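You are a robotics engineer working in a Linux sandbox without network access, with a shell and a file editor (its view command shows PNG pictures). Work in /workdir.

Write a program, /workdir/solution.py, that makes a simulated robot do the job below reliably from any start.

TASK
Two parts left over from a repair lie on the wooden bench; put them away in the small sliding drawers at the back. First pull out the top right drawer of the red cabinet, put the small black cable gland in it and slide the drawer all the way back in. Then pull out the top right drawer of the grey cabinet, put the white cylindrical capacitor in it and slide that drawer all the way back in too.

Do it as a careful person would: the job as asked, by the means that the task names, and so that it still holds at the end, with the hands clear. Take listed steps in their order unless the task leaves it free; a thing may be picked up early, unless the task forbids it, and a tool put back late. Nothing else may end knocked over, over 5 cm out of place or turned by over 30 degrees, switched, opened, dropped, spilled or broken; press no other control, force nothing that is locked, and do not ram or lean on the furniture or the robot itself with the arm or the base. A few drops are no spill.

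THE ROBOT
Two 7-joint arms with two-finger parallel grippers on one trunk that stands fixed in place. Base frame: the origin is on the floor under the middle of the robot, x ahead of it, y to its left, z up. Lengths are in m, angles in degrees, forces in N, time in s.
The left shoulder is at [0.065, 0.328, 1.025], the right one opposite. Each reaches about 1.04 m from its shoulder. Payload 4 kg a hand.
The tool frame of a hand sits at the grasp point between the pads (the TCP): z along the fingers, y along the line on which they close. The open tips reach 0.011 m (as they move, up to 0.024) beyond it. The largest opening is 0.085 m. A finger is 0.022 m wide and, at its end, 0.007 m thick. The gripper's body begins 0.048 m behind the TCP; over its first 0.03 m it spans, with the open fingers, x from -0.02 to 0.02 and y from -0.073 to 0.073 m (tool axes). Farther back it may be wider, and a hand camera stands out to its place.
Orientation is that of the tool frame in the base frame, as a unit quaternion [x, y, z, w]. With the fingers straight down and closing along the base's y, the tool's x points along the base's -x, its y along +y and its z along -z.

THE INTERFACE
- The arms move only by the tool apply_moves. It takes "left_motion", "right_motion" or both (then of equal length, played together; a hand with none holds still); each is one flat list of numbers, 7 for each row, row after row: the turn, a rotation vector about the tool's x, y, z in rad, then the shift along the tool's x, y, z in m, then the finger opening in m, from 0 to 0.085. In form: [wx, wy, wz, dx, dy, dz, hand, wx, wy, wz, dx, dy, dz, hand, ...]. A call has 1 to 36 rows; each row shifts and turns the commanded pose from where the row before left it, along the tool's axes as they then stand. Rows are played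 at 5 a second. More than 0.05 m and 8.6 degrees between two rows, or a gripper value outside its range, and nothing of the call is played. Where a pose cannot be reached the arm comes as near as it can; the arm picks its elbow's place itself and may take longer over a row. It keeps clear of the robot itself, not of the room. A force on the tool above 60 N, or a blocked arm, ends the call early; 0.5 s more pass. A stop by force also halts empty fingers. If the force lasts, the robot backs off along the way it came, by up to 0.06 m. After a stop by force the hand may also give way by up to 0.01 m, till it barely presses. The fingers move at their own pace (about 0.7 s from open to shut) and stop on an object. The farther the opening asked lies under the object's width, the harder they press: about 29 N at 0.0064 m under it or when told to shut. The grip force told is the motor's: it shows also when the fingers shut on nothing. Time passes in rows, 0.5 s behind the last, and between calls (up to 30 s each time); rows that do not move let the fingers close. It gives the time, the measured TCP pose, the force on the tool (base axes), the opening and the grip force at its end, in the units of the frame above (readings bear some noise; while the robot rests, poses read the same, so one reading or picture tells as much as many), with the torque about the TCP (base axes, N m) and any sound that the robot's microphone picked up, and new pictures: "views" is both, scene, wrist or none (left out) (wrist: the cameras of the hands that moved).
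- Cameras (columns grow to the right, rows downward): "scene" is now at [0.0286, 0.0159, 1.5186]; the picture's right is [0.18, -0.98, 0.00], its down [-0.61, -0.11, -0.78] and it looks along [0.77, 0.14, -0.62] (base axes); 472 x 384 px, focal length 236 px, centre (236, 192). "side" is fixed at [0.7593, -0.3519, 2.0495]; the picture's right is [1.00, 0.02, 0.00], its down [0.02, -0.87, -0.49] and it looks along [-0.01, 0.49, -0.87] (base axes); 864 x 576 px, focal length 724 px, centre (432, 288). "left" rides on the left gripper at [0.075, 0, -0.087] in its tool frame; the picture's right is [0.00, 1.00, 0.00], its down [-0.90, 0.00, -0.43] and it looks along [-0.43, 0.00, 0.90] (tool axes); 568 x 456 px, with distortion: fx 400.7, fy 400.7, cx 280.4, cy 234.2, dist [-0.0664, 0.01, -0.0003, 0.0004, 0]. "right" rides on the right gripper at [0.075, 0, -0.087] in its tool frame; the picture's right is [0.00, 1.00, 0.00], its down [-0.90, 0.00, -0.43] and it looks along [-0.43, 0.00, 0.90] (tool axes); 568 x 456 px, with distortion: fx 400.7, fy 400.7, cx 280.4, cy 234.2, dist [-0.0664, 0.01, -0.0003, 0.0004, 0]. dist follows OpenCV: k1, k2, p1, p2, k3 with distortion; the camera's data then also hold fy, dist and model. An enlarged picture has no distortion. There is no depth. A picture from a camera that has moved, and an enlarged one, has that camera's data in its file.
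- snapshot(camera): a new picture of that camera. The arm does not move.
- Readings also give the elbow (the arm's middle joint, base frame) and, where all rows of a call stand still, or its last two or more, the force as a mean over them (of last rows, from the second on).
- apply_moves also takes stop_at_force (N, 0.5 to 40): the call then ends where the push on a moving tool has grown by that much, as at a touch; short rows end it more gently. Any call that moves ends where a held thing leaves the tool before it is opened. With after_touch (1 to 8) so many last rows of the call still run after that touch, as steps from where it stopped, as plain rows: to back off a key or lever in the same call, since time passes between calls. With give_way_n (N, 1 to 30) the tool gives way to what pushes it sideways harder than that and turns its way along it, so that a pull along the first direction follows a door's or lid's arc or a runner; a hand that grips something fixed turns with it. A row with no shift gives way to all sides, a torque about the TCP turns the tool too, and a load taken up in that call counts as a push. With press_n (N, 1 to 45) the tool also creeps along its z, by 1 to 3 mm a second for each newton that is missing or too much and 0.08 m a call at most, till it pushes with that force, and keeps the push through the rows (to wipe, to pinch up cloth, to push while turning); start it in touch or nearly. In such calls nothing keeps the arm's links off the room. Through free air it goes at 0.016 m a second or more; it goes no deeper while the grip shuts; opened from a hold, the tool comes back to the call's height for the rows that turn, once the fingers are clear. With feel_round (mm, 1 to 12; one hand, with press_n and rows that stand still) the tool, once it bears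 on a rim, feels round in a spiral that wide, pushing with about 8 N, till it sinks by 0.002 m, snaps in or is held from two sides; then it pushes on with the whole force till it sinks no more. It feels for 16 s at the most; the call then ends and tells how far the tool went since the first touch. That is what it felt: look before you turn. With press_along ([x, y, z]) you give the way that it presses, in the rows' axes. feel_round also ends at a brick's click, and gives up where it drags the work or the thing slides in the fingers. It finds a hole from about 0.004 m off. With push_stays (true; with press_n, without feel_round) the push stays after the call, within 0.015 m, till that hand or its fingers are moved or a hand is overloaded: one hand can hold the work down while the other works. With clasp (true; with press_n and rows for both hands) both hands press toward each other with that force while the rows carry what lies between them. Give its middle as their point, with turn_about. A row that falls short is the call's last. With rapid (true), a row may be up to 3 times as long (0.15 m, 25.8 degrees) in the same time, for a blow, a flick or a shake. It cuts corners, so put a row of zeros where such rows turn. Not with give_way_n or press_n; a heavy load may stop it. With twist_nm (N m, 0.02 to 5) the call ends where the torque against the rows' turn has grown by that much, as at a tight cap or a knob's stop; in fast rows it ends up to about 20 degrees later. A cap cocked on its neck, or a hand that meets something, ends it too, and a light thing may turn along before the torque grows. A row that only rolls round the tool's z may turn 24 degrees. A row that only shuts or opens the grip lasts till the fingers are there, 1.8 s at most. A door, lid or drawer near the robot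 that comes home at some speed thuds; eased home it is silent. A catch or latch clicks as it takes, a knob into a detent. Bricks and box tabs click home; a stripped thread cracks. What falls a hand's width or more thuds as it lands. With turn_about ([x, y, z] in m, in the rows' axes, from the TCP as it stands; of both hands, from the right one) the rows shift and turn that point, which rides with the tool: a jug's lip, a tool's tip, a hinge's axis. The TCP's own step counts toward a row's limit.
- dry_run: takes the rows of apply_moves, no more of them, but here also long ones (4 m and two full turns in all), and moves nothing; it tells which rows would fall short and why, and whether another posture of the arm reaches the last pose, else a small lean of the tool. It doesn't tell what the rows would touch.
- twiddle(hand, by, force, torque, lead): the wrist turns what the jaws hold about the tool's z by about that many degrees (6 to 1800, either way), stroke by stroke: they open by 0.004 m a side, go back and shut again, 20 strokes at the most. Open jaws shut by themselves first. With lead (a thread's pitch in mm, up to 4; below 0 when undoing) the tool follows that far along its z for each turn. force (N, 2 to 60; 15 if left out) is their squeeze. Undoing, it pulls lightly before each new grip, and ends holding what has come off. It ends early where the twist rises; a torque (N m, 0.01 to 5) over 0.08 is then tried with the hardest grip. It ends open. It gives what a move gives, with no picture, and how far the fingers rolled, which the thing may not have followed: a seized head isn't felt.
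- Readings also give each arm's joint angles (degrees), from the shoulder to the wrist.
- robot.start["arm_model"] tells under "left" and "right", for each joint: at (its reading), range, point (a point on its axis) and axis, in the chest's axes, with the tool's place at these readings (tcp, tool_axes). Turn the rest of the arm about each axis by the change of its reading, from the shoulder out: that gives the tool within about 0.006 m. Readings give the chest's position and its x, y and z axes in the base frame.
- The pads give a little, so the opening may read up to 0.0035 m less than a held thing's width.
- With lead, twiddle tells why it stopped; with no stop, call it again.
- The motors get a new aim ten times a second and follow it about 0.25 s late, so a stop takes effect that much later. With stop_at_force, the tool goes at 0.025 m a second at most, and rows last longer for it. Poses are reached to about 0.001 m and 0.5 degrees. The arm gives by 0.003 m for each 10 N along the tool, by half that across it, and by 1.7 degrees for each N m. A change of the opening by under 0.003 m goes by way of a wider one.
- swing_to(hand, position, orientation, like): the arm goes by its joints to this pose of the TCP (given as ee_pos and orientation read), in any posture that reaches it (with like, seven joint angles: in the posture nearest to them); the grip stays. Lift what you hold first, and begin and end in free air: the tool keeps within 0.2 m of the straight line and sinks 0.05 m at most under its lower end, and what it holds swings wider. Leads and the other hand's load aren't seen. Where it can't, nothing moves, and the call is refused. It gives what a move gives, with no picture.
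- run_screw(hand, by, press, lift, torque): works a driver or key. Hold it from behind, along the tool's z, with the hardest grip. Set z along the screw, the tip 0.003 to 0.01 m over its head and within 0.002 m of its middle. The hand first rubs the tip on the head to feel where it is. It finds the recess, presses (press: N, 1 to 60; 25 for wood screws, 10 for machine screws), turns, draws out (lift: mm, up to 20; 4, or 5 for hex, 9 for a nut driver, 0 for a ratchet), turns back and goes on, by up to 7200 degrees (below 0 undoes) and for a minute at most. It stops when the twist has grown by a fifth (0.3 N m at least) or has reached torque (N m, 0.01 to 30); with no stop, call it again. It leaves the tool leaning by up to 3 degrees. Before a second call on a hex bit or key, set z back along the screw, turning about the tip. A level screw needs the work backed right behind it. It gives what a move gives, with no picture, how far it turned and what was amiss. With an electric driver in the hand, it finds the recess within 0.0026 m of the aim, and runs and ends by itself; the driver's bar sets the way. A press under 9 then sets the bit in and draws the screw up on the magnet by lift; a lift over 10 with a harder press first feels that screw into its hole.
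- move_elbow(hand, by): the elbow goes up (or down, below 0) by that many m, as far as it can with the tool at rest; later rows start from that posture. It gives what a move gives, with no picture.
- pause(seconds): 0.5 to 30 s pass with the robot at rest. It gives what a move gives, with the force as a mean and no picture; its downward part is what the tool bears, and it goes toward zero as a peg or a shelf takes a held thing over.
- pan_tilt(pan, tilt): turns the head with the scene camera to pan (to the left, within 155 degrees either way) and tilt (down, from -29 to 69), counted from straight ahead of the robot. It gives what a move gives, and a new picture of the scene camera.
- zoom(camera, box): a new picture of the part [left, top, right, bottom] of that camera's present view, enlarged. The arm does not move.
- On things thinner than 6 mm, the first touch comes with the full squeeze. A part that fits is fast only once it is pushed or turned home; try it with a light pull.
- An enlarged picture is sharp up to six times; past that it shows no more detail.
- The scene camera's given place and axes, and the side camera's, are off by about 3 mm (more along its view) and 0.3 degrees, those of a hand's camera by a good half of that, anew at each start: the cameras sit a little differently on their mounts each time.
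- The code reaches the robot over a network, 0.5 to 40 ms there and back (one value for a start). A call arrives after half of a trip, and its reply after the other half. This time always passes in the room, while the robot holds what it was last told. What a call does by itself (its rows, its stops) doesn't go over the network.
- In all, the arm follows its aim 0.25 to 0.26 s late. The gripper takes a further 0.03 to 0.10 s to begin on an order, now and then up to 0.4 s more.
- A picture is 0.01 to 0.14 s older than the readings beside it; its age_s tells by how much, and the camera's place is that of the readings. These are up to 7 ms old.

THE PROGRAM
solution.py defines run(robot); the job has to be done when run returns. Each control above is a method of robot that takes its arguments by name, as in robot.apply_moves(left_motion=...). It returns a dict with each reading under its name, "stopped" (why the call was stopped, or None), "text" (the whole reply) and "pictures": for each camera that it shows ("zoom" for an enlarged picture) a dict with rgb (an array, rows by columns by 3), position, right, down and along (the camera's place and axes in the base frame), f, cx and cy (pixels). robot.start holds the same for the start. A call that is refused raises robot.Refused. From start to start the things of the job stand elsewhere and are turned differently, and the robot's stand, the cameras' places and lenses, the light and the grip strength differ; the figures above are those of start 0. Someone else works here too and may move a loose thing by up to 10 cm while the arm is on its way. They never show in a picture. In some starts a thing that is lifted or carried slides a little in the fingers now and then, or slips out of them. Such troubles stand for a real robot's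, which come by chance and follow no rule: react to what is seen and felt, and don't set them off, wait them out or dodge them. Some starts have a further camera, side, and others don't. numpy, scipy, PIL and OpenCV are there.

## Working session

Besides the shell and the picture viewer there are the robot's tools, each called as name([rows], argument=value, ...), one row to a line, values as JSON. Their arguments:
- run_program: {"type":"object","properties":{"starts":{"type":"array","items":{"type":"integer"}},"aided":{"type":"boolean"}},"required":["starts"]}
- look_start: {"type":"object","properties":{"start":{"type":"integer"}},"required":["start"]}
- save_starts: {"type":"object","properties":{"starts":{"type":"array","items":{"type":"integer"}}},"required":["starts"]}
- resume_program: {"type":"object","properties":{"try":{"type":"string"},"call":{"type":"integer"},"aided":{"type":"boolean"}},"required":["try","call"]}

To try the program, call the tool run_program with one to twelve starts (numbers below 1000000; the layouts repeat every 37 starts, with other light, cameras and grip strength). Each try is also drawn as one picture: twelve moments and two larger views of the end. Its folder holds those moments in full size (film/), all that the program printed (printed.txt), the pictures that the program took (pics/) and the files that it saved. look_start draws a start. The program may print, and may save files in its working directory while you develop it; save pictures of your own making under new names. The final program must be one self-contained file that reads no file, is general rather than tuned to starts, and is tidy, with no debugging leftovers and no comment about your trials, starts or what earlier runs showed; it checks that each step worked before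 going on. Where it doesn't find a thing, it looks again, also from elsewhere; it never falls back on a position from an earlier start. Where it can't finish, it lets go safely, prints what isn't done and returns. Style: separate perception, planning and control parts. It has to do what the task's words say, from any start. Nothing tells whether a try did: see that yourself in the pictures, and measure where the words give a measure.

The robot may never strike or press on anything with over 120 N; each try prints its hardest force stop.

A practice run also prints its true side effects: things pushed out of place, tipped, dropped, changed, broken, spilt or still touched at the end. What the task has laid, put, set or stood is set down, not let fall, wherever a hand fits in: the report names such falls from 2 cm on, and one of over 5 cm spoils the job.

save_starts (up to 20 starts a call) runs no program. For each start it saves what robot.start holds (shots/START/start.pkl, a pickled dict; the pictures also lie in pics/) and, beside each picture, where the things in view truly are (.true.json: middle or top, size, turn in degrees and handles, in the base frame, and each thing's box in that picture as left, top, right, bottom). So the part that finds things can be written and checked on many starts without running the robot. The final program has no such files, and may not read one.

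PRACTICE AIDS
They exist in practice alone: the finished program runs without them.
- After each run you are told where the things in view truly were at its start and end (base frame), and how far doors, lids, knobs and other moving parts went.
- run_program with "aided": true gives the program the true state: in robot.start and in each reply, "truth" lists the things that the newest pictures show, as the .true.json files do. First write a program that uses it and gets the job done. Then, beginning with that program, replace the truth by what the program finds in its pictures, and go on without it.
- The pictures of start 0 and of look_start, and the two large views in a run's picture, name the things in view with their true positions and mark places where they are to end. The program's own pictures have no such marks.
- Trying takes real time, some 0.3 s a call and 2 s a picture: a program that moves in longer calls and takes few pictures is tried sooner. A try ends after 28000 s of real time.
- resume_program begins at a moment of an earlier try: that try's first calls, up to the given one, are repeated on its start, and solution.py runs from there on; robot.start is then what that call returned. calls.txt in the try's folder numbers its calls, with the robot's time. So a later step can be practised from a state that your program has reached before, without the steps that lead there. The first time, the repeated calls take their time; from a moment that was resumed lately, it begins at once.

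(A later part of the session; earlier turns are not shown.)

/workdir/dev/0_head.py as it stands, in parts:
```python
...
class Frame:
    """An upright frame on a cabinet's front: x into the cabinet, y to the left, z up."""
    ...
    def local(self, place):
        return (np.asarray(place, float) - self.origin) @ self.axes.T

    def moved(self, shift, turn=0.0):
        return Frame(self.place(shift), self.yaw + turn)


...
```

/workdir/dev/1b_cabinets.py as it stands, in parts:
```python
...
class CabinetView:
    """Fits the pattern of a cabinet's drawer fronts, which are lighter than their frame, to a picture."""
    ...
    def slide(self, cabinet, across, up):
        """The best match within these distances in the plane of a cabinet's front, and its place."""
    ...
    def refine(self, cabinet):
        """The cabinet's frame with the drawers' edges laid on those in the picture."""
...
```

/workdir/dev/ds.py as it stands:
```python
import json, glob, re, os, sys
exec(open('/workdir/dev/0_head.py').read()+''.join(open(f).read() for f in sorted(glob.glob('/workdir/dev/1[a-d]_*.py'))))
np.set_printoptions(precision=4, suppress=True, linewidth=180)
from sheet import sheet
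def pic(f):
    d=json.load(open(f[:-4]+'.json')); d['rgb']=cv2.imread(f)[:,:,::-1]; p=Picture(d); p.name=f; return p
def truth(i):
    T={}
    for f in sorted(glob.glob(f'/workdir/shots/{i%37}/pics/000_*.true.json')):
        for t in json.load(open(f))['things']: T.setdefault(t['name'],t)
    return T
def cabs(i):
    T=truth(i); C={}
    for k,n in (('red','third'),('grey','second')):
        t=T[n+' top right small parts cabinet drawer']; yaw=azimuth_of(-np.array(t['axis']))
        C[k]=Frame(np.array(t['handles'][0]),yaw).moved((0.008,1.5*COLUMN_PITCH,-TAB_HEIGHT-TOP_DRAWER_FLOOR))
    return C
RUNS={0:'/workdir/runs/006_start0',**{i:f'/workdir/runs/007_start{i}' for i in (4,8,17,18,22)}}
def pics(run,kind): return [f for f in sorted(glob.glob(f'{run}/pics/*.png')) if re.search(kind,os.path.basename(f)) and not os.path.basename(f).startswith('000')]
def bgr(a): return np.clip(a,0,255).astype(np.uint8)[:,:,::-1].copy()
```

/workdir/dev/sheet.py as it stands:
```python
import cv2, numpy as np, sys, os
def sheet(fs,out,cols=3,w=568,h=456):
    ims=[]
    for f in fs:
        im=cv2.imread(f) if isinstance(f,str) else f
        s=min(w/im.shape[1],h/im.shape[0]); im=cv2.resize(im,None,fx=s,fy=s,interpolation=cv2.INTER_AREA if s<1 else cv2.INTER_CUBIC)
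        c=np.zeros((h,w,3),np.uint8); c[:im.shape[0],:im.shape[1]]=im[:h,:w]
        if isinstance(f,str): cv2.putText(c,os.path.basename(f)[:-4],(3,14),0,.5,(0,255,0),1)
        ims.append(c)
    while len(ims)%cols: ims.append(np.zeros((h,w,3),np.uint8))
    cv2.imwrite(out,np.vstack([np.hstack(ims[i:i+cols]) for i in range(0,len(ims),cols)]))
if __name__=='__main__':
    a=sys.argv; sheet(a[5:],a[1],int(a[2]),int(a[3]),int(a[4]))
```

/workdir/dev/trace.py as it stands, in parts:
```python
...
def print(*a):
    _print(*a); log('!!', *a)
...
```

```bash
cd /workdir; cp -r runs/010_* data/; cat > dev/tr.sh <<'E'
#!/bin/bash
# tr.sh run from to : compact trace
sed -n "$2,$3p" /workdir/runs/$1/trace.txt | grep -v '> find c' | sed -E 's/ F \[[^]]*\]//; s/ +/ /g; s/\[ /[/g; s/ like d[0-9]$//' | cut -c1-${4:-170}
E
chmod +x dev/tr.sh; echo == 4; grep -n '' runs/010_start4/trace.txt | sed -n '9,70p' | cut -d: -f2- | grep -v 'zoom<find_parts' | sed -E 's/ +/ /g' | cut -c1-170; echo == 17; grep -v 'zoom<find_parts' runs/010_start17/trace.txt | sed -n '12,100p' | sed -E 's/ +/ /g' | cut -c1-170 | grep -v 'grip<' | head -75
```

```text
== 4
9 22s swing<travel r [ 0.4549 -0.6716 1.242 ] F [-0.2, 0.4, 0.2] gap 0.0852 q [-82 12 -50 69 9 72 74] like d2 
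10 25s swing<travel r [ 0.253 -0.8613 1.2461] F [0.4, 0.3, -0.3] gap 0.0852 q [-91 11 -25 70 4 63 37] like d1 
11 28s swing<travel r [-0.0445 -0.9214 1.2747] F [0.6, -1.4, 0.3] gap 0.0852 q [-99 10 2 70 -1 55 1] like d2 
12 turn_head<find_red_cabinet<find_drawers pan_tilt {'pan': -33.2, 'tilt': 36.0}
13 zoom<find_red_cabinet<find_drawers zoom {'camera': 'scene', 'box': [209, 113, 351, 228]}
 > frame_shade [0.7645 0.2818 0.2554]
 > find_red_cabinet Frame [ 0.613 -0.6999 0.8491] yaw -45.03
14 turn_head<face<close_up pan_tilt {'pan': -20.12164872072285, 'tilt': 27.749943089639263}
15 zoom<close_up<find_grey_cabinet zoom {'camera': 'scene', 'box': [196, 157, 292, 235]}
 > frame_shade [0.8035 0.7739 0.7771]
 > find_grey_cabinet Frame [ 0.9129 -0.3877 0.8553] yaw -44.97
16 turn_head<face<look_over_bench pan_tilt {'pan': -43.90833951534209, 'tilt': 48.56179512318922}
 > find cable gland mid [ 0.5015 -0.2549 0.8661] standing match 0.52 TRUE [0.494, -0.248, 0.867] tilt 0 yaw 106.0
 > find capacitor mid [ 0.2515 -0.3937 0.8761] standing match 0.90 TRUE [0.247, -0.387, 0.881] tilt 0 yaw 83.0
 > find_parts cable gland mid [ 0.5015 -0.2549 0.8661] standing match 0.52 TRUE [0.494, -0.248, 0.867] tilt 0 yaw 106.0; capacitor mid [ 0.2515 -0.3937 0.8761] standing m
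22 54s swing<travel r [ 0.0704 -0.9092 1.1476] F [0.6, 0.6, 0.2] gap 0.0852 q [-106 15 -26 82 17 52 -14] like d4 
23 56s swing<travel r [ 0.187 -0.8622 1.0917] F [-0.1, 0.7, -0.3] gap 0.0852 q [-118 19 -58 94 34 48 -29] like d4 
24 58s swing<travel r [ 0.2992 -0.7889 1.1125] F [0.2, 0.6, 0.3] gap 0.0852 q [-130 25 -93 105 55 45 -46] like d2 
25 60s swing<travel r [ 0.3828 -0.6751 1.2002] F [0.5, 0.6, 0.4] gap 0.0852 q [-139 33 -127 117 77 45 -64] like d2 
26 62s grip<open r [ 0.3828 -0.6751 1.2002] F [-0.2, 0.5, 0.1] gap 0.078 q [-139 33 -127 117 77 45 -64] 
27 look<check_cabinet<open snapshot {'camera': 'right'}
!! Trying again: the cabinet is not where it was seen.
28 63s line<go_to_station r [ 0.3828 -0.6751 1.2002] F [-0.2, 0.0, 0.4] gap 0.078 q [-139 33 -127 117 77 45 -64] 
29 65s grip<open r [ 0.3828 -0.6751 1.2002] F [0.9, -0.6, 0.5] gap 0.078 q [-139 33 -127 117 77 45 -64] 
30 look<check_cabinet<open snapshot {'camera': 'right'}
!! Trying again: the cabinet is not where it was seen.
31 66s line<go_to_station r [ 0.3828 -0.6751 1.2002] F [-0.2, 0.4, -0.2] gap 0.078 q [-139 33 -127 117 77 45 -64] 
32 67s grip<open r [ 0.3828 -0.6751 1.2002] F [0.8, 0.7, 0.1] gap 0.078 q [-139 33 -127 117 77 45 -64] 
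33 look<check_cabinet<open snapshot {'camera': 'right'}
34 70s swing<travel r [ 0.1948 -0.8653 1.1867] F [0.7, 0.2, -0.4] gap 0.0783 q [-140 24 -92 93 50 50 -39] like d3 
35 72s swing<travel r [-0.0444 -0.921 1.2751] F [-0.2, -0.3, 0.1] gap 0.0783 q [-141 18 -61 68 28 59 -17] like d0 
36 turn_head<face<look_over_bench pan_tilt {'pan': -43.90833951534209, 'tilt': 48.56179512318922}
 > find cable gland mid [ 0.5015 -0.2549 0.8661] standing match 0.52 TRUE [0.494, -0.248, 0.867] tilt 0 yaw 106.0
 > find capacitor mid [ 0.2512 -0.3933 0.8761] standing match 0.90 TRUE [0.247, -0.387, 0.881] tilt 0 yaw 83.0
 > find_parts cable gland mid [ 0.5015 -0.2549 0.8661] standing match 0.52 TRUE [0.494, -0.248, 0.867] tilt 0 yaw 106.0; capacitor mid [ 0.2512 -0.3933 0.8761] standing m
42 88s swing<travel r [ 0.1824 -0.9144 1.2589] F [0.0, 0.1, -0.4] gap 0.0783 q [-110 17 -54 71 37 61 -31] like d3 
43 90s swing<travel r [ 0.3897 -0.8248 1.2563] F [-0.6, -0.4, 0.3] gap 0.0783 q [-81 16 -52 74 49 64 -46] like d1 
44 92s swing<travel r [ 0.5518 -0.6633 1.2667] F [-1.1, 0.3, 0.4] gap 0.0783 q [-51 16 -48 76 59 66 -59] like d3 
45 94s swing<travel r [ 0.638 -0.5294 1.2303] F [1.4, -0.1, -0.1] gap 0.0783 q [-23 19 -35 77 65 68 -74] like d3 
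46 96s swing<travel r [ 0.6825 -0.3632 1.2061] F [-0.2, 0.2, -0.1] gap 0.0783 q [ 2 24 -27 78 72 72 -90] like d2 
47 98s grip<open r [ 0.6825 -0.3633 1.2061] F [-0.9, 1.0, -0.2] gap 0.0783 q [ 2 24 -27 78 72 72 -90] 
48 look<check_cabinet<open snapshot {'camera': 'right'}
 > check_cabinet Frame [ 0.905 -0.3821 0.8508] yaw -45.02
49 100s line<feel_for_tab r [ 0.7562 -0.4391 1.1119] F [0.2, -0.4, 0.5] gap 0.0783 q [ -4 34 -21 79 79 58 -97] 
50 103s line<feel_for_tab r [ 0.784 -0.4653 1.1123] F [-0.1, 0.0, -0.4] gap 0.0783 q [ -6 37 -21 74 78 56 -92] 
51 105s grip<pinch_tab r [ 0.7836 -0.4657 1.1124] F [-2.2, -1.1, 0.0] gap 0.0557 q [ -6 37 -21 74 78 56 -92] 
52 106s line<feel_for_tab r [ 0.7836 -0.4657 1.1124] F [-1.6, -1.4, 1.0] gap 0.0557 q [ -6 37 -21 74 78 56 -92] 
53 107s line<feel_for_tab r [ 0.7836 -0.4657 1.1123] F [-1.3, -1.0, 0.2] gap 0.0557 q [ -6 37 -21 74 78 56 -92] 
54 108s grip<feel_for_tab r [ 0.7839 -0.4651 1.1128] F [0.3, 0.2, 0.3] gap 0.0645 q [ -6 37 -21 74 78 56 -92] 
55 110s line<feel_for_tab r [ 0.7888 -0.4702 1.1131] F [0.2, 0.1, 0.4] gap 0.0645 q [ -6 37 -20 72 78 56 -91] TOUCH 
56 111s line<pull r [ 0.7859 -0.4674 1.1132] F [-0.2, 0.8, 0.4] gap 0.0645 q [ -6 37 -20 73 78 56 -92] 
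57 113s grip<pinch_tab r [ 0.7855 -0.4679 1.1131] F [-1.0, -2.6, 0.6] gap 0.0555 q [ -6 37 -20 73 78 56 -92] 
== 17
12 zoom<find_red_cabinet<find_drawers zoom {'camera': 'scene', 'box': [158, 110, 327, 247]}
 > frame_shade [0.7328 0.2463 0.2326]
 > find_red_cabinet Frame [ 0.7735 -0.0129 0.8437] yaw -0.43
13 turn_head<face<close_up pan_tilt {'pan': 30.187971699646578, 'tilt': 30.921199514727757}
14 zoom<close_up<find_grey_cabinet zoom {'camera': 'scene', 'box': [191, 147, 316, 249]}
 > frame_shade [0.7782 0.7515 0.7486]
 > find_grey_cabinet Frame [0.7661 0.4193 0.8511] yaw -0.49
15 turn_head<face<look_over_bench pan_tilt {'pan': 4.885097175296232, 'tilt': 56.20237148963039}
 > find cable gland mid [0.5678 0.1803 0.8607] standing match 0.66 TRUE [0.556, 0.179, 0.867] tilt 0 yaw -13.0
 > find capacitor mid [ 0.3727 -0.0676 0.8707] standing match 0.97 TRUE [0.368, -0.065, 0.881] tilt 0 yaw 68.0
 > find cable gland mid [ 0.422 -0.4934 0.8607] standing match 0.49 TRUE [0.556, 0.179, 0.867] tilt 0 yaw -13.0
 > find cable gland mid [0.567 0.1795 0.8607] standing match 0.66 TRUE [0.556, 0.179, 0.867] tilt 0 yaw -13.0
 > find capacitor mid [ 0.3726 -0.0675 0.8707] standing match 0.97 TRUE [0.368, -0.065, 0.881] tilt 0 yaw 68.0
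 > find cable gland mid [ 0.4323 -0.5063 0.8526] lying 128 match 0.50 TRUE [0.556, 0.179, 0.867] tilt 0 yaw -13.0
 > find cable gland mid [0.5675 0.1794 0.8607] standing match 0.67 TRUE [0.556, 0.179, 0.867] tilt 0 yaw -13.0
 > find capacitor mid [ 0.3726 -0.0675 0.8707] standing match 0.97 TRUE [0.368, -0.065, 0.881] tilt 0 yaw 68.0
 > find_parts cable gland mid [0.5675 0.1794 0.8607] standing match 0.67 TRUE [0.556, 0.179, 0.867] tilt 0 yaw -13.0; capacitor mid [ 0.3727 -0.0676 0.8707] standing matc
25 62s swing<travel r [ 0.2228 -0.8825 1.2962] F [-0.2, -0.4, 0.2] gap 0.0854 q [ 38 -8 99 80 26 50 -24] like d2 
26 64s swing<travel r [ 0.4619 -0.7218 1.298 ] F [-0.2, 0.3, 0.0] gap 0.0854 q [ 38 -5 67 88 38 45 -41] like d0 
27 66s swing<travel r [ 0.6046 -0.4585 1.2633] F [-0.2, -0.7, 0.4] gap 0.0854 q [ 45 -2 43 97 50 39 -59] like d10 
28 69s swing<travel r [ 0.5925 -0.157 1.1944] F [0.4, 0.2, -0.2] gap 0.0854 q [ 36 2 2 106 62 33 -77] like d3 
30 look<check_cabinet<open snapshot {'camera': 'right'}
 > check_cabinet Frame [ 0.7626 -0.011 0.8467] yaw 0.00
31 73s line<feel_for_tab r [ 0.6959 -0.1566 1.1081] F [0.9, 0.1, 0.0] gap 0.0786 q [ 30 19 6 102 84 20 -97] 
32 76s line<feel_for_tab r [ 0.7352 -0.1573 1.1074] F [0.9, -0.3, -0.4] gap 0.0779 q [ 26 23 5 95 77 19 -90] 
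34 78s line<feel_for_tab r [ 0.7354 -0.1557 1.1086] F [-0.2, 3.5, 0.3] gap 0.0558 q [ 26 23 5 95 77 18 -89] 
35 80s line<feel_for_tab r [ 0.7354 -0.1557 1.1084] F [0.5, 4.6, 0.1] gap 0.0558 q [ 26 23 5 95 77 18 -89] 
37 83s line<feel_for_tab r [ 0.7401 -0.1561 1.1086] F [-1.5, -0.3, 0.3] gap 0.0651 q [ 26 24 4 94 76 18 -88] TOUCH 
38 84s line<pull r [ 0.7352 -0.1556 1.1084] F [0.6, 0.5, 0.1] gap 0.0643 q [ 26 23 5 95 77 18 -89] 
40 91s line<pull r [ 0.6203 -0.1554 1.1079] F [0.2, -1.2, -0.8] gap 0.0556 q [ 35 11 5 113 90 25 -107] 
41 93s line<pull r [ 0.6126 -0.1554 1.1079] F [1.6, 1.2, 0.1] gap 0.0556 q [ 35 10 5 114 90 25 -107] TOUCH 
43 96s line<withdraw r [ 0.5823 -0.1559 1.1084] F [-0.3, 0.5, -0.5] gap 0.0783 q [ 37 7 3 118 90 28 -109] 
44 98s line<go_to_station r [ 0.5791 -0.1563 1.1975] F [-0.1, 0.1, -0.4] gap 0.0783 q [ 36 0 2 107 61 33 -76] 
45 look<open<keep_trying snapshot {'camera': 'right'}
46 turn_head<face<look_over_bench pan_tilt {'pan': 4.885097175296231, 'tilt': 56.08545001903928}
 > choose_grasp Grasp right az 15 tilt 45 [0.5593 0.1772 0.8857]
47 104s swing<travel r [0.6486 0.0437 1.2114] F [-0.7, 0.0, 0.4] gap 0.0783 q [ 46 20 1 83 61 35 -83] like d1 
48 106s swing<travel r [0.559 0.1775 0.9606] F [0.2, -1.3, 0.1] gap 0.0783 q [ 58 40 1 82 55 35 -83] like d1 
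50 look<find_from_hand<hover_over snapshot {'camera': 'right'}
 > find cable gland mid [0.5571 0.1799 0.8637] standing match 0.77 TRUE [0.556, 0.179, 0.867] tilt 0 yaw -13.0
 > find_from_hand cable gland mid [0.5571 0.1799 0.8637] standing match 0.77 TRUE [0.556, 0.179, 0.867] tilt 0 yaw -13.0
52 113s line<pick r [0.5498 0.1771 0.9391] F [-0.1, 0.0, -0.1] gap 0.0565 q [ 60 41 3 85 58 32 -88] 
53 115s line<pick r [0.5487 0.178 0.8885] F [-0.2, 0.0, -0.2] gap 0.0565 q [ 64 45 9 88 63 26 -97] 
56 122s line<pick r [0.5495 0.1781 0.9635] F [-0.5, -0.8, 0.4] gap 0.056 q [ 59 39 2 83 55 35 -83] 
!! Trying again: the fingers missed the cable gland.
!! Trying again: the right hand cannot get to its place.
!! Trying again: the right hand cannot get to its place.
!! Trying again: the right hand cannot get to its place.
!! Trying again: the right hand cannot get to its place.
!! Trying again: the right hand cannot get to its place.
!! Trying again: the right hand cannot get to its place.
!! Trying again: the right hand cannot get to its place.
57 124s swing<travel r [ 0.6741 -0.051 1.2011] F [0.4, -1.7, -0.4] gap 0.056 q [ 60 23 26 82 53 41 -70] like d0 
58 126s swing<travel r [ 0.6519 -0.3634 1.3639] F [0.9, -1.0, 0.2] gap 0.056 q [ 58 7 47 80 51 48 -55] like d4 
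59 128s swing<travel r [ 0.3955 -0.7882 1.3756] F [-0.5, 0.3, 0.2] gap 0.056 q [ 42 -4 79 76 36 52 -34] like d4 
60 131s swing<travel r [-0.0433 -0.9207 1.2749] F [-0.3, -0.8, -0.1] gap 0.056 q [ 29 -17 111 72 27 58 -16] like d2 
61 turn_head<face<look_over_bench pan_tilt {'pan': 4.885097175296231, 'tilt': 56.08545001903928}
 > find cable gland mid [0.6298 0.1797 0.8637] standing match 0.64 TRUE [0.62, 0.18, 0.867] tilt 0 yaw -21.0
 > find capacitor mid [ 0.3711 -0.0673 0.8737] standing match 0.97 TRUE [0.368, -0.065, 0.881] tilt 0 yaw 68.0
 > find cable gland mid [ 0.4315 -0.5053 0.8555] lying 128 match 0.50 TRUE [0.62, 0.18, 0.867] tilt 0 yaw -21.0
 > find capacitor mid [ 0.3709 -0.0672 0.8737] standing match 0.97 TRUE [0.368, -0.065, 0.881] tilt 0 yaw 68.0
 > find cable gland mid [ 0.42 -0.491 0.8637] standing match 0.49 TRUE [0.62, 0.18, 0.867] tilt 0 yaw -21.0
 > find cable gland mid [0.6286 0.1796 0.8637] standing match 0.65 TRUE [0.62, 0.18, 0.867] tilt 0 yaw -21.0
 > find capacitor mid [ 0.3709 -0.067 0.8737] standing match 0.96 TRUE [0.368, -0.065, 0.881] tilt 0 yaw 68.0
 > find_parts cable gland mid [0.6286 0.1796 0.8637] standing match 0.65 TRUE [0.62, 0.18, 0.867] tilt 0 yaw -21.0; capacitor mid [ 0.3711 -0.0673 0.8737] standing match 
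71 158s swing<travel l [0.291 0.8583 1.2282] F [0.3, 0.9, -1.1] gap 0.0852 q [-107 14 -61 80 38 55 -29] like d4 
72 161s swing<travel l [0.5417 0.6136 1.221 ] F [0.1, 0.7, -0.5] gap 0.0852 q [-82 12 -76 92 54 49 -44] like d4 
73 163s swing<travel l [0.5844 0.2757 1.202 ] F [-1.2, -0.4, 0.0] gap 0.0852 q [ -74 24 -110 110 80 43 -73] like d1 
75 look<check_cabinet<open snapshot {'camera': 'left'}
 > check_cabinet Frame [0.7624 0.4201 0.8512] yaw 0.02
76 169s line<feel_for_tab l [0.6967 0.2748 1.1122] F [0.1, 0.8, 0.3] gap 0.0785 q [-41 33 -74 106 103 41 -89] 
77 171s line<feel_for_tab l [0.7348 0.2747 1.1122] F [-0.4, -0.4, 0.0] gap 0.0785 q [-36 37 -71 99 102 41 -84] 
79 174s line<feel_for_tab l [0.7348 0.2743 1.1121] F [-0.1, -1.2, -0.1] gap 0.0557 q [-36 37 -71 99 102 41 -84] 
80 175s line<feel_for_tab l [0.7349 0.2743 1.112 ] F [0.3, -3.2, -0.4] gap 0.0557 q [-36 37 -71 99 102 41 -84] 
82 178s line<feel_for_tab l [0.7402 0.2745 1.1134] F [-0.5, -0.2, -0.4] gap 0.0645 q [-36 37 -70 98 102 41 -84] TOUCH 
```

```bash
cd /workdir/data/010_start4/pics; ls *.png | tr '\n' ' '; python3 /workdir/dev/sheet.py /tmp/s.png 3 568 456 $(ls *_right.png | grep -v ^000 | head -1) $(ls *_zoom.png | sed -n '3p') $(ls *_right.png | grep -v ^000 | sed -n 4p); cd /workdir; grep -v 'zoom<find_parts' runs/010_start3/trace.txt | sed -E 's/ +/ /g' | cut -c1-150 | grep -v 'grip<' | tail -32
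```

```text
000_left.png 000_right.png 000_scene.png 000_side.png 017_scene.png 018_zoom.png 019_scene.png 020_zoom.png 021_scene.png 022_zoom.png 023_zoom.png 024_zoom.png 026_zoom.png 027_zoom.png 036_right.png 039_right.png 043_right.png 047_scene.png 048_zoom.png 049_zoom.png 050_zoom.png 052_zoom.png 053_zoom.png 062_right.png 081_right.png 082_scene.png 089_right.png 109_right.png 99 194s line<pull l [0.8855 0.224 1.1149] F [0.1, -0.4, 0.4] gap 0.0643 q [ -3 42 -29 66 68 27 -58] 
101 201s line<pull l [0.7714 0.2245 1.1143] F [-1.3, -0.2, 0.0] gap 0.0558 q [ 0 26 -20 91 82 20 -83] 
102 203s line<pull l [0.761 0.2246 1.1145] F [-0.7, 0.6, 0.4] gap 0.0558 q [ 0 25 -19 93 84 20 -85] TOUCH 
104 206s line<withdraw l [0.73 0.2243 1.1151] F [0.2, 0.0, -0.1] gap 0.0784 q [ 2 21 -18 99 88 19 -91] 
105 208s line<go_to_station l [0.728 0.2254 1.2032] F [0.1, 0.4, 0.5] gap 0.0784 q [ -7 17 -30 88 57 28 -57] 
106 look<open<keep_trying snapshot {'camera': 'left'}
107 turn_head<face<look_over_bench pan_tilt {'pan': -0.45330524227855407, 'tilt': 48.65077474573337}
 > choose_grasp Grasp left az -30 tilt 25 [ 0.6862 -0.1082 0.9109]
108 212s swing<travel l [0.782 0.0883 1.2313] F [0.5, -0.4, 0.0] gap 0.0784 q [ 16 32 -16 50 29 52 -26] like d1 
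109 214s swing<travel l [ 0.686 -0.1094 0.9853] F [0.1, 0.3, 0.2] gap 0.0784 q [ 31 51 -14 46 16 60 -13] like d0 
111 look<find_from_hand<hover_over snapshot {'camera': 'left'}
 > find capacitor mid [ 0.6906 -0.1064 0.8801] standing match 0.93 TRUE [0.691, -0.108, 0.881] tilt 0 yaw -136.0
 > find_from_hand capacitor mid [ 0.6906 -0.1064 0.8801] standing match 0.93 TRUE [0.691, -0.108, 0.881] tilt 0 yaw -136.0
113 220s line<pick l [ 0.6877 -0.1046 0.9615] F [0.3, -0.5, -0.2] gap 0.0646 q [ 30 51 -14 49 16 56 -13] 
114 223s line<pick l [ 0.689 -0.1048 0.9122] F [-0.3, -0.4, 0.2] gap 0.0646 q [ 30 53 -13 54 17 49 -14] 
116 227s line<pick l [ 0.6881 -0.1053 0.9871] F [-0.3, 0.8, 0.2] gap 0.0301 q [ 31 50 -14 46 16 60 -12] 
!! Trying again: the left hand cannot get to its place.
117 228s swing<travel l [ 0.6881 -0.1052 0.9869] F [0.2, 0.0, 0.6] gap 0.0301 q [ 31 50 -14 46 16 60 -12] like d1 
118 232s line<set_down l [ 0.6891 -0.1055 0.9238] F [-0.6, -0.3, -0.7] gap 0.0301 q [ 31 53 -13 53 16 51 -14] 
119 234s line<set_down l [ 0.6886 -0.1054 0.9126] F [0.6, 0.3, 0.5] gap 0.0301 q [ 31 53 -12 54 16 49 -14] TOUCH 
122 240s line<set_down l [ 0.6883 -0.1055 0.9851] F [0.2, 1.2, -0.1] gap 0.0644 q [ 31 50 -13 46 15 60 -12] 
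!! Trying again: the left hand cannot get to its place.
!! Trying again: the left hand cannot get to its place.
!! Trying again: the left hand cannot get to its place.
!! Trying again: the left hand cannot get to its place.
!! Trying again: the left hand cannot get to its place.
!! Trying again: the left hand cannot get to its place.
!! Trying again: the left hand cannot get to its place.
123 242s swing<travel l [0.8297 0.2068 1.2763] F [1.0, 0.6, -0.1] gap 0.0644 q [ 9 32 1 46 -3 48 -4] like d1 
124 245s swing<travel l [0.5617 0.8097 1.2778] F [0.0, -0.2, 0.3] gap 0.0644 q [-30 21 21 58 -9 52 3] like d1 
125 248s swing<travel l [-0.0427 0.9213 1.2749] F [-0.9, 0.3, 0.1] gap 0.0644 q [-69 11 41 72 -14 56 9] like d2 
!! Not done: putting the capacitor away in the grey cabinet: the left hand cannot get to its place.
```

View /tmp/s.png

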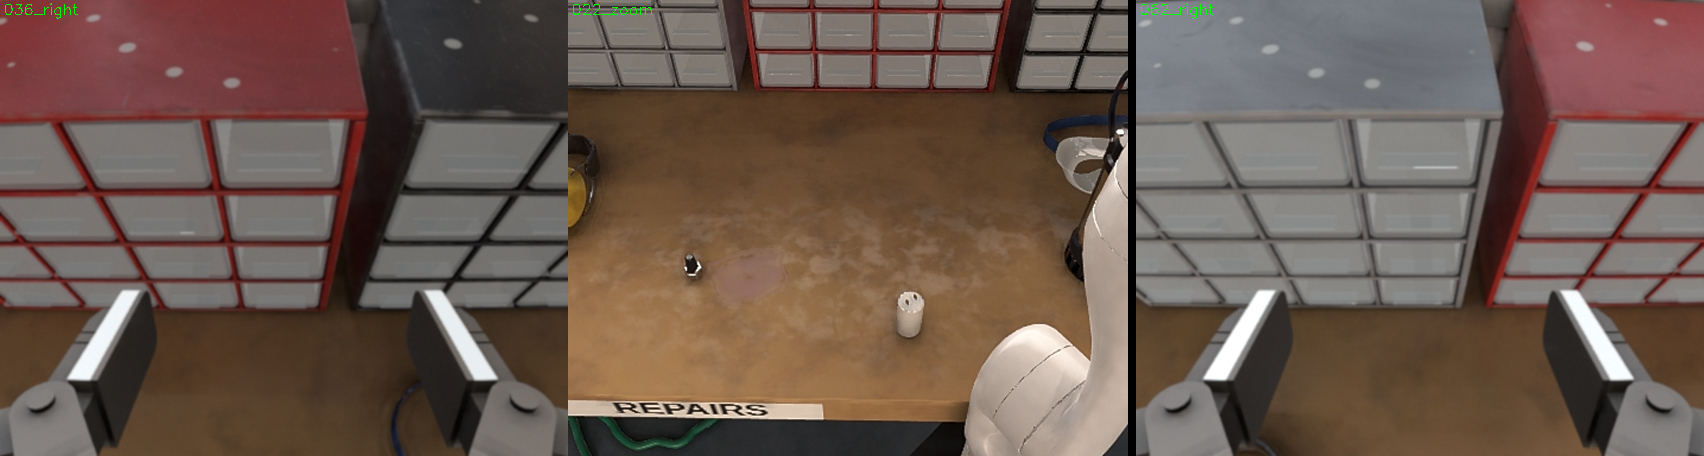

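```bash
cd /workdir/dev; cat > t12.py <<'E'
from ds import *
r='../data/010_start4/pics/'
C=cabs(4); est=Frame(np.array([0.613,-0.6999,0.8491]),-45.03)
print(C['red'].local(est.origin))
for f,k,est in (('036_right','red',est),('062_right','grey',Frame(np.array([0.9129,-0.3877,0.8553]),-44.97))):
  v=CabinetView(pic(r+f+'.png'))
  for d in np.arange(-.04,.041,.008):
    m,c=v.slide(est.moved((d,0,0)),.028,.032); print('%s %.3f %.2f'%(k,d,m), (1000*C[k].local(c.origin)).round(), (1000*C[k].local(v.refine(c).origin)).round(1))
E
python3 t12.py
```

```text
[ 0.0188 -0.0012 -0.0009]
red -0.040 0.19 [-21. -25.  31.] [-9.4 -9.9 18.6]
red -0.032 0.34 [-13.  -9.  19.] [-0.2 -2.7 -0. ]
red -0.024 0.47 [-5. -5.  3.] [-0.4 -2.9  0.4]
red -0.016 0.50 [ 3. -1. -9.] [-0.3 -2.8  0.3]
red -0.008 0.28 [ 11.   3. -21.] [-0.3 -2.8  0.2]
red 0.000 0.12 [ 19.  -1. -33.] [-0.3 -2.8  0.1]
red 0.008 0.20 [27. -1. 27.] [41.1  7.7  9.3]
red 0.016 0.19 [35. 23. 11.] [ 66.3  45.6 -52.6]
red 0.024 0.17 [43. 27. -9.] [ 56.4  38.4 -33. ]
red 0.032 0.17 [ 51.  11. -25.] [ 68.8  14.  -55.3]
red 0.040 0.15 [ 59. -29. -33.] [ 67.  -13.5 -52.1]
grey -0.040 0.19 [-31.  -7. -23.] [-28.4  -5.7 -21.7]
grey -0.032 0.29 [-23.  -7.  37.] [-6.4 -9.7 10.9]
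grey -0.024 0.37 [-15. -11.  21.] [ 0.  -0.5  0.5]
grey -0.016 0.40 [ -7. -11.   9.] [-0.1 -0.5  0.6]
grey -0.008 0.34 [ 1. -3. -7.] [ 0.1 -0.5  0.4]
grey 0.000 0.25 [  9.   5. -15.] [-0.2 -0.6  0.8]
grey 0.008 0.15 [ 17. -19.  37.] [ 21.5 -17.6  40.5]
grey 0.016 0.25 [ 25. -19.  29.] [ 21.9 -17.6  40. ]
grey 0.024 0.22 [ 33. -23.  17.] [ 48.2 -25.2   1.9]
grey 0.032 0.21 [ 41. -23.  -3.] [ 48.  -26.2 -14. ]
grey 0.040 0.20 [ 49. -27. -19.] [ 59.1 -29.9 -33.7]
```

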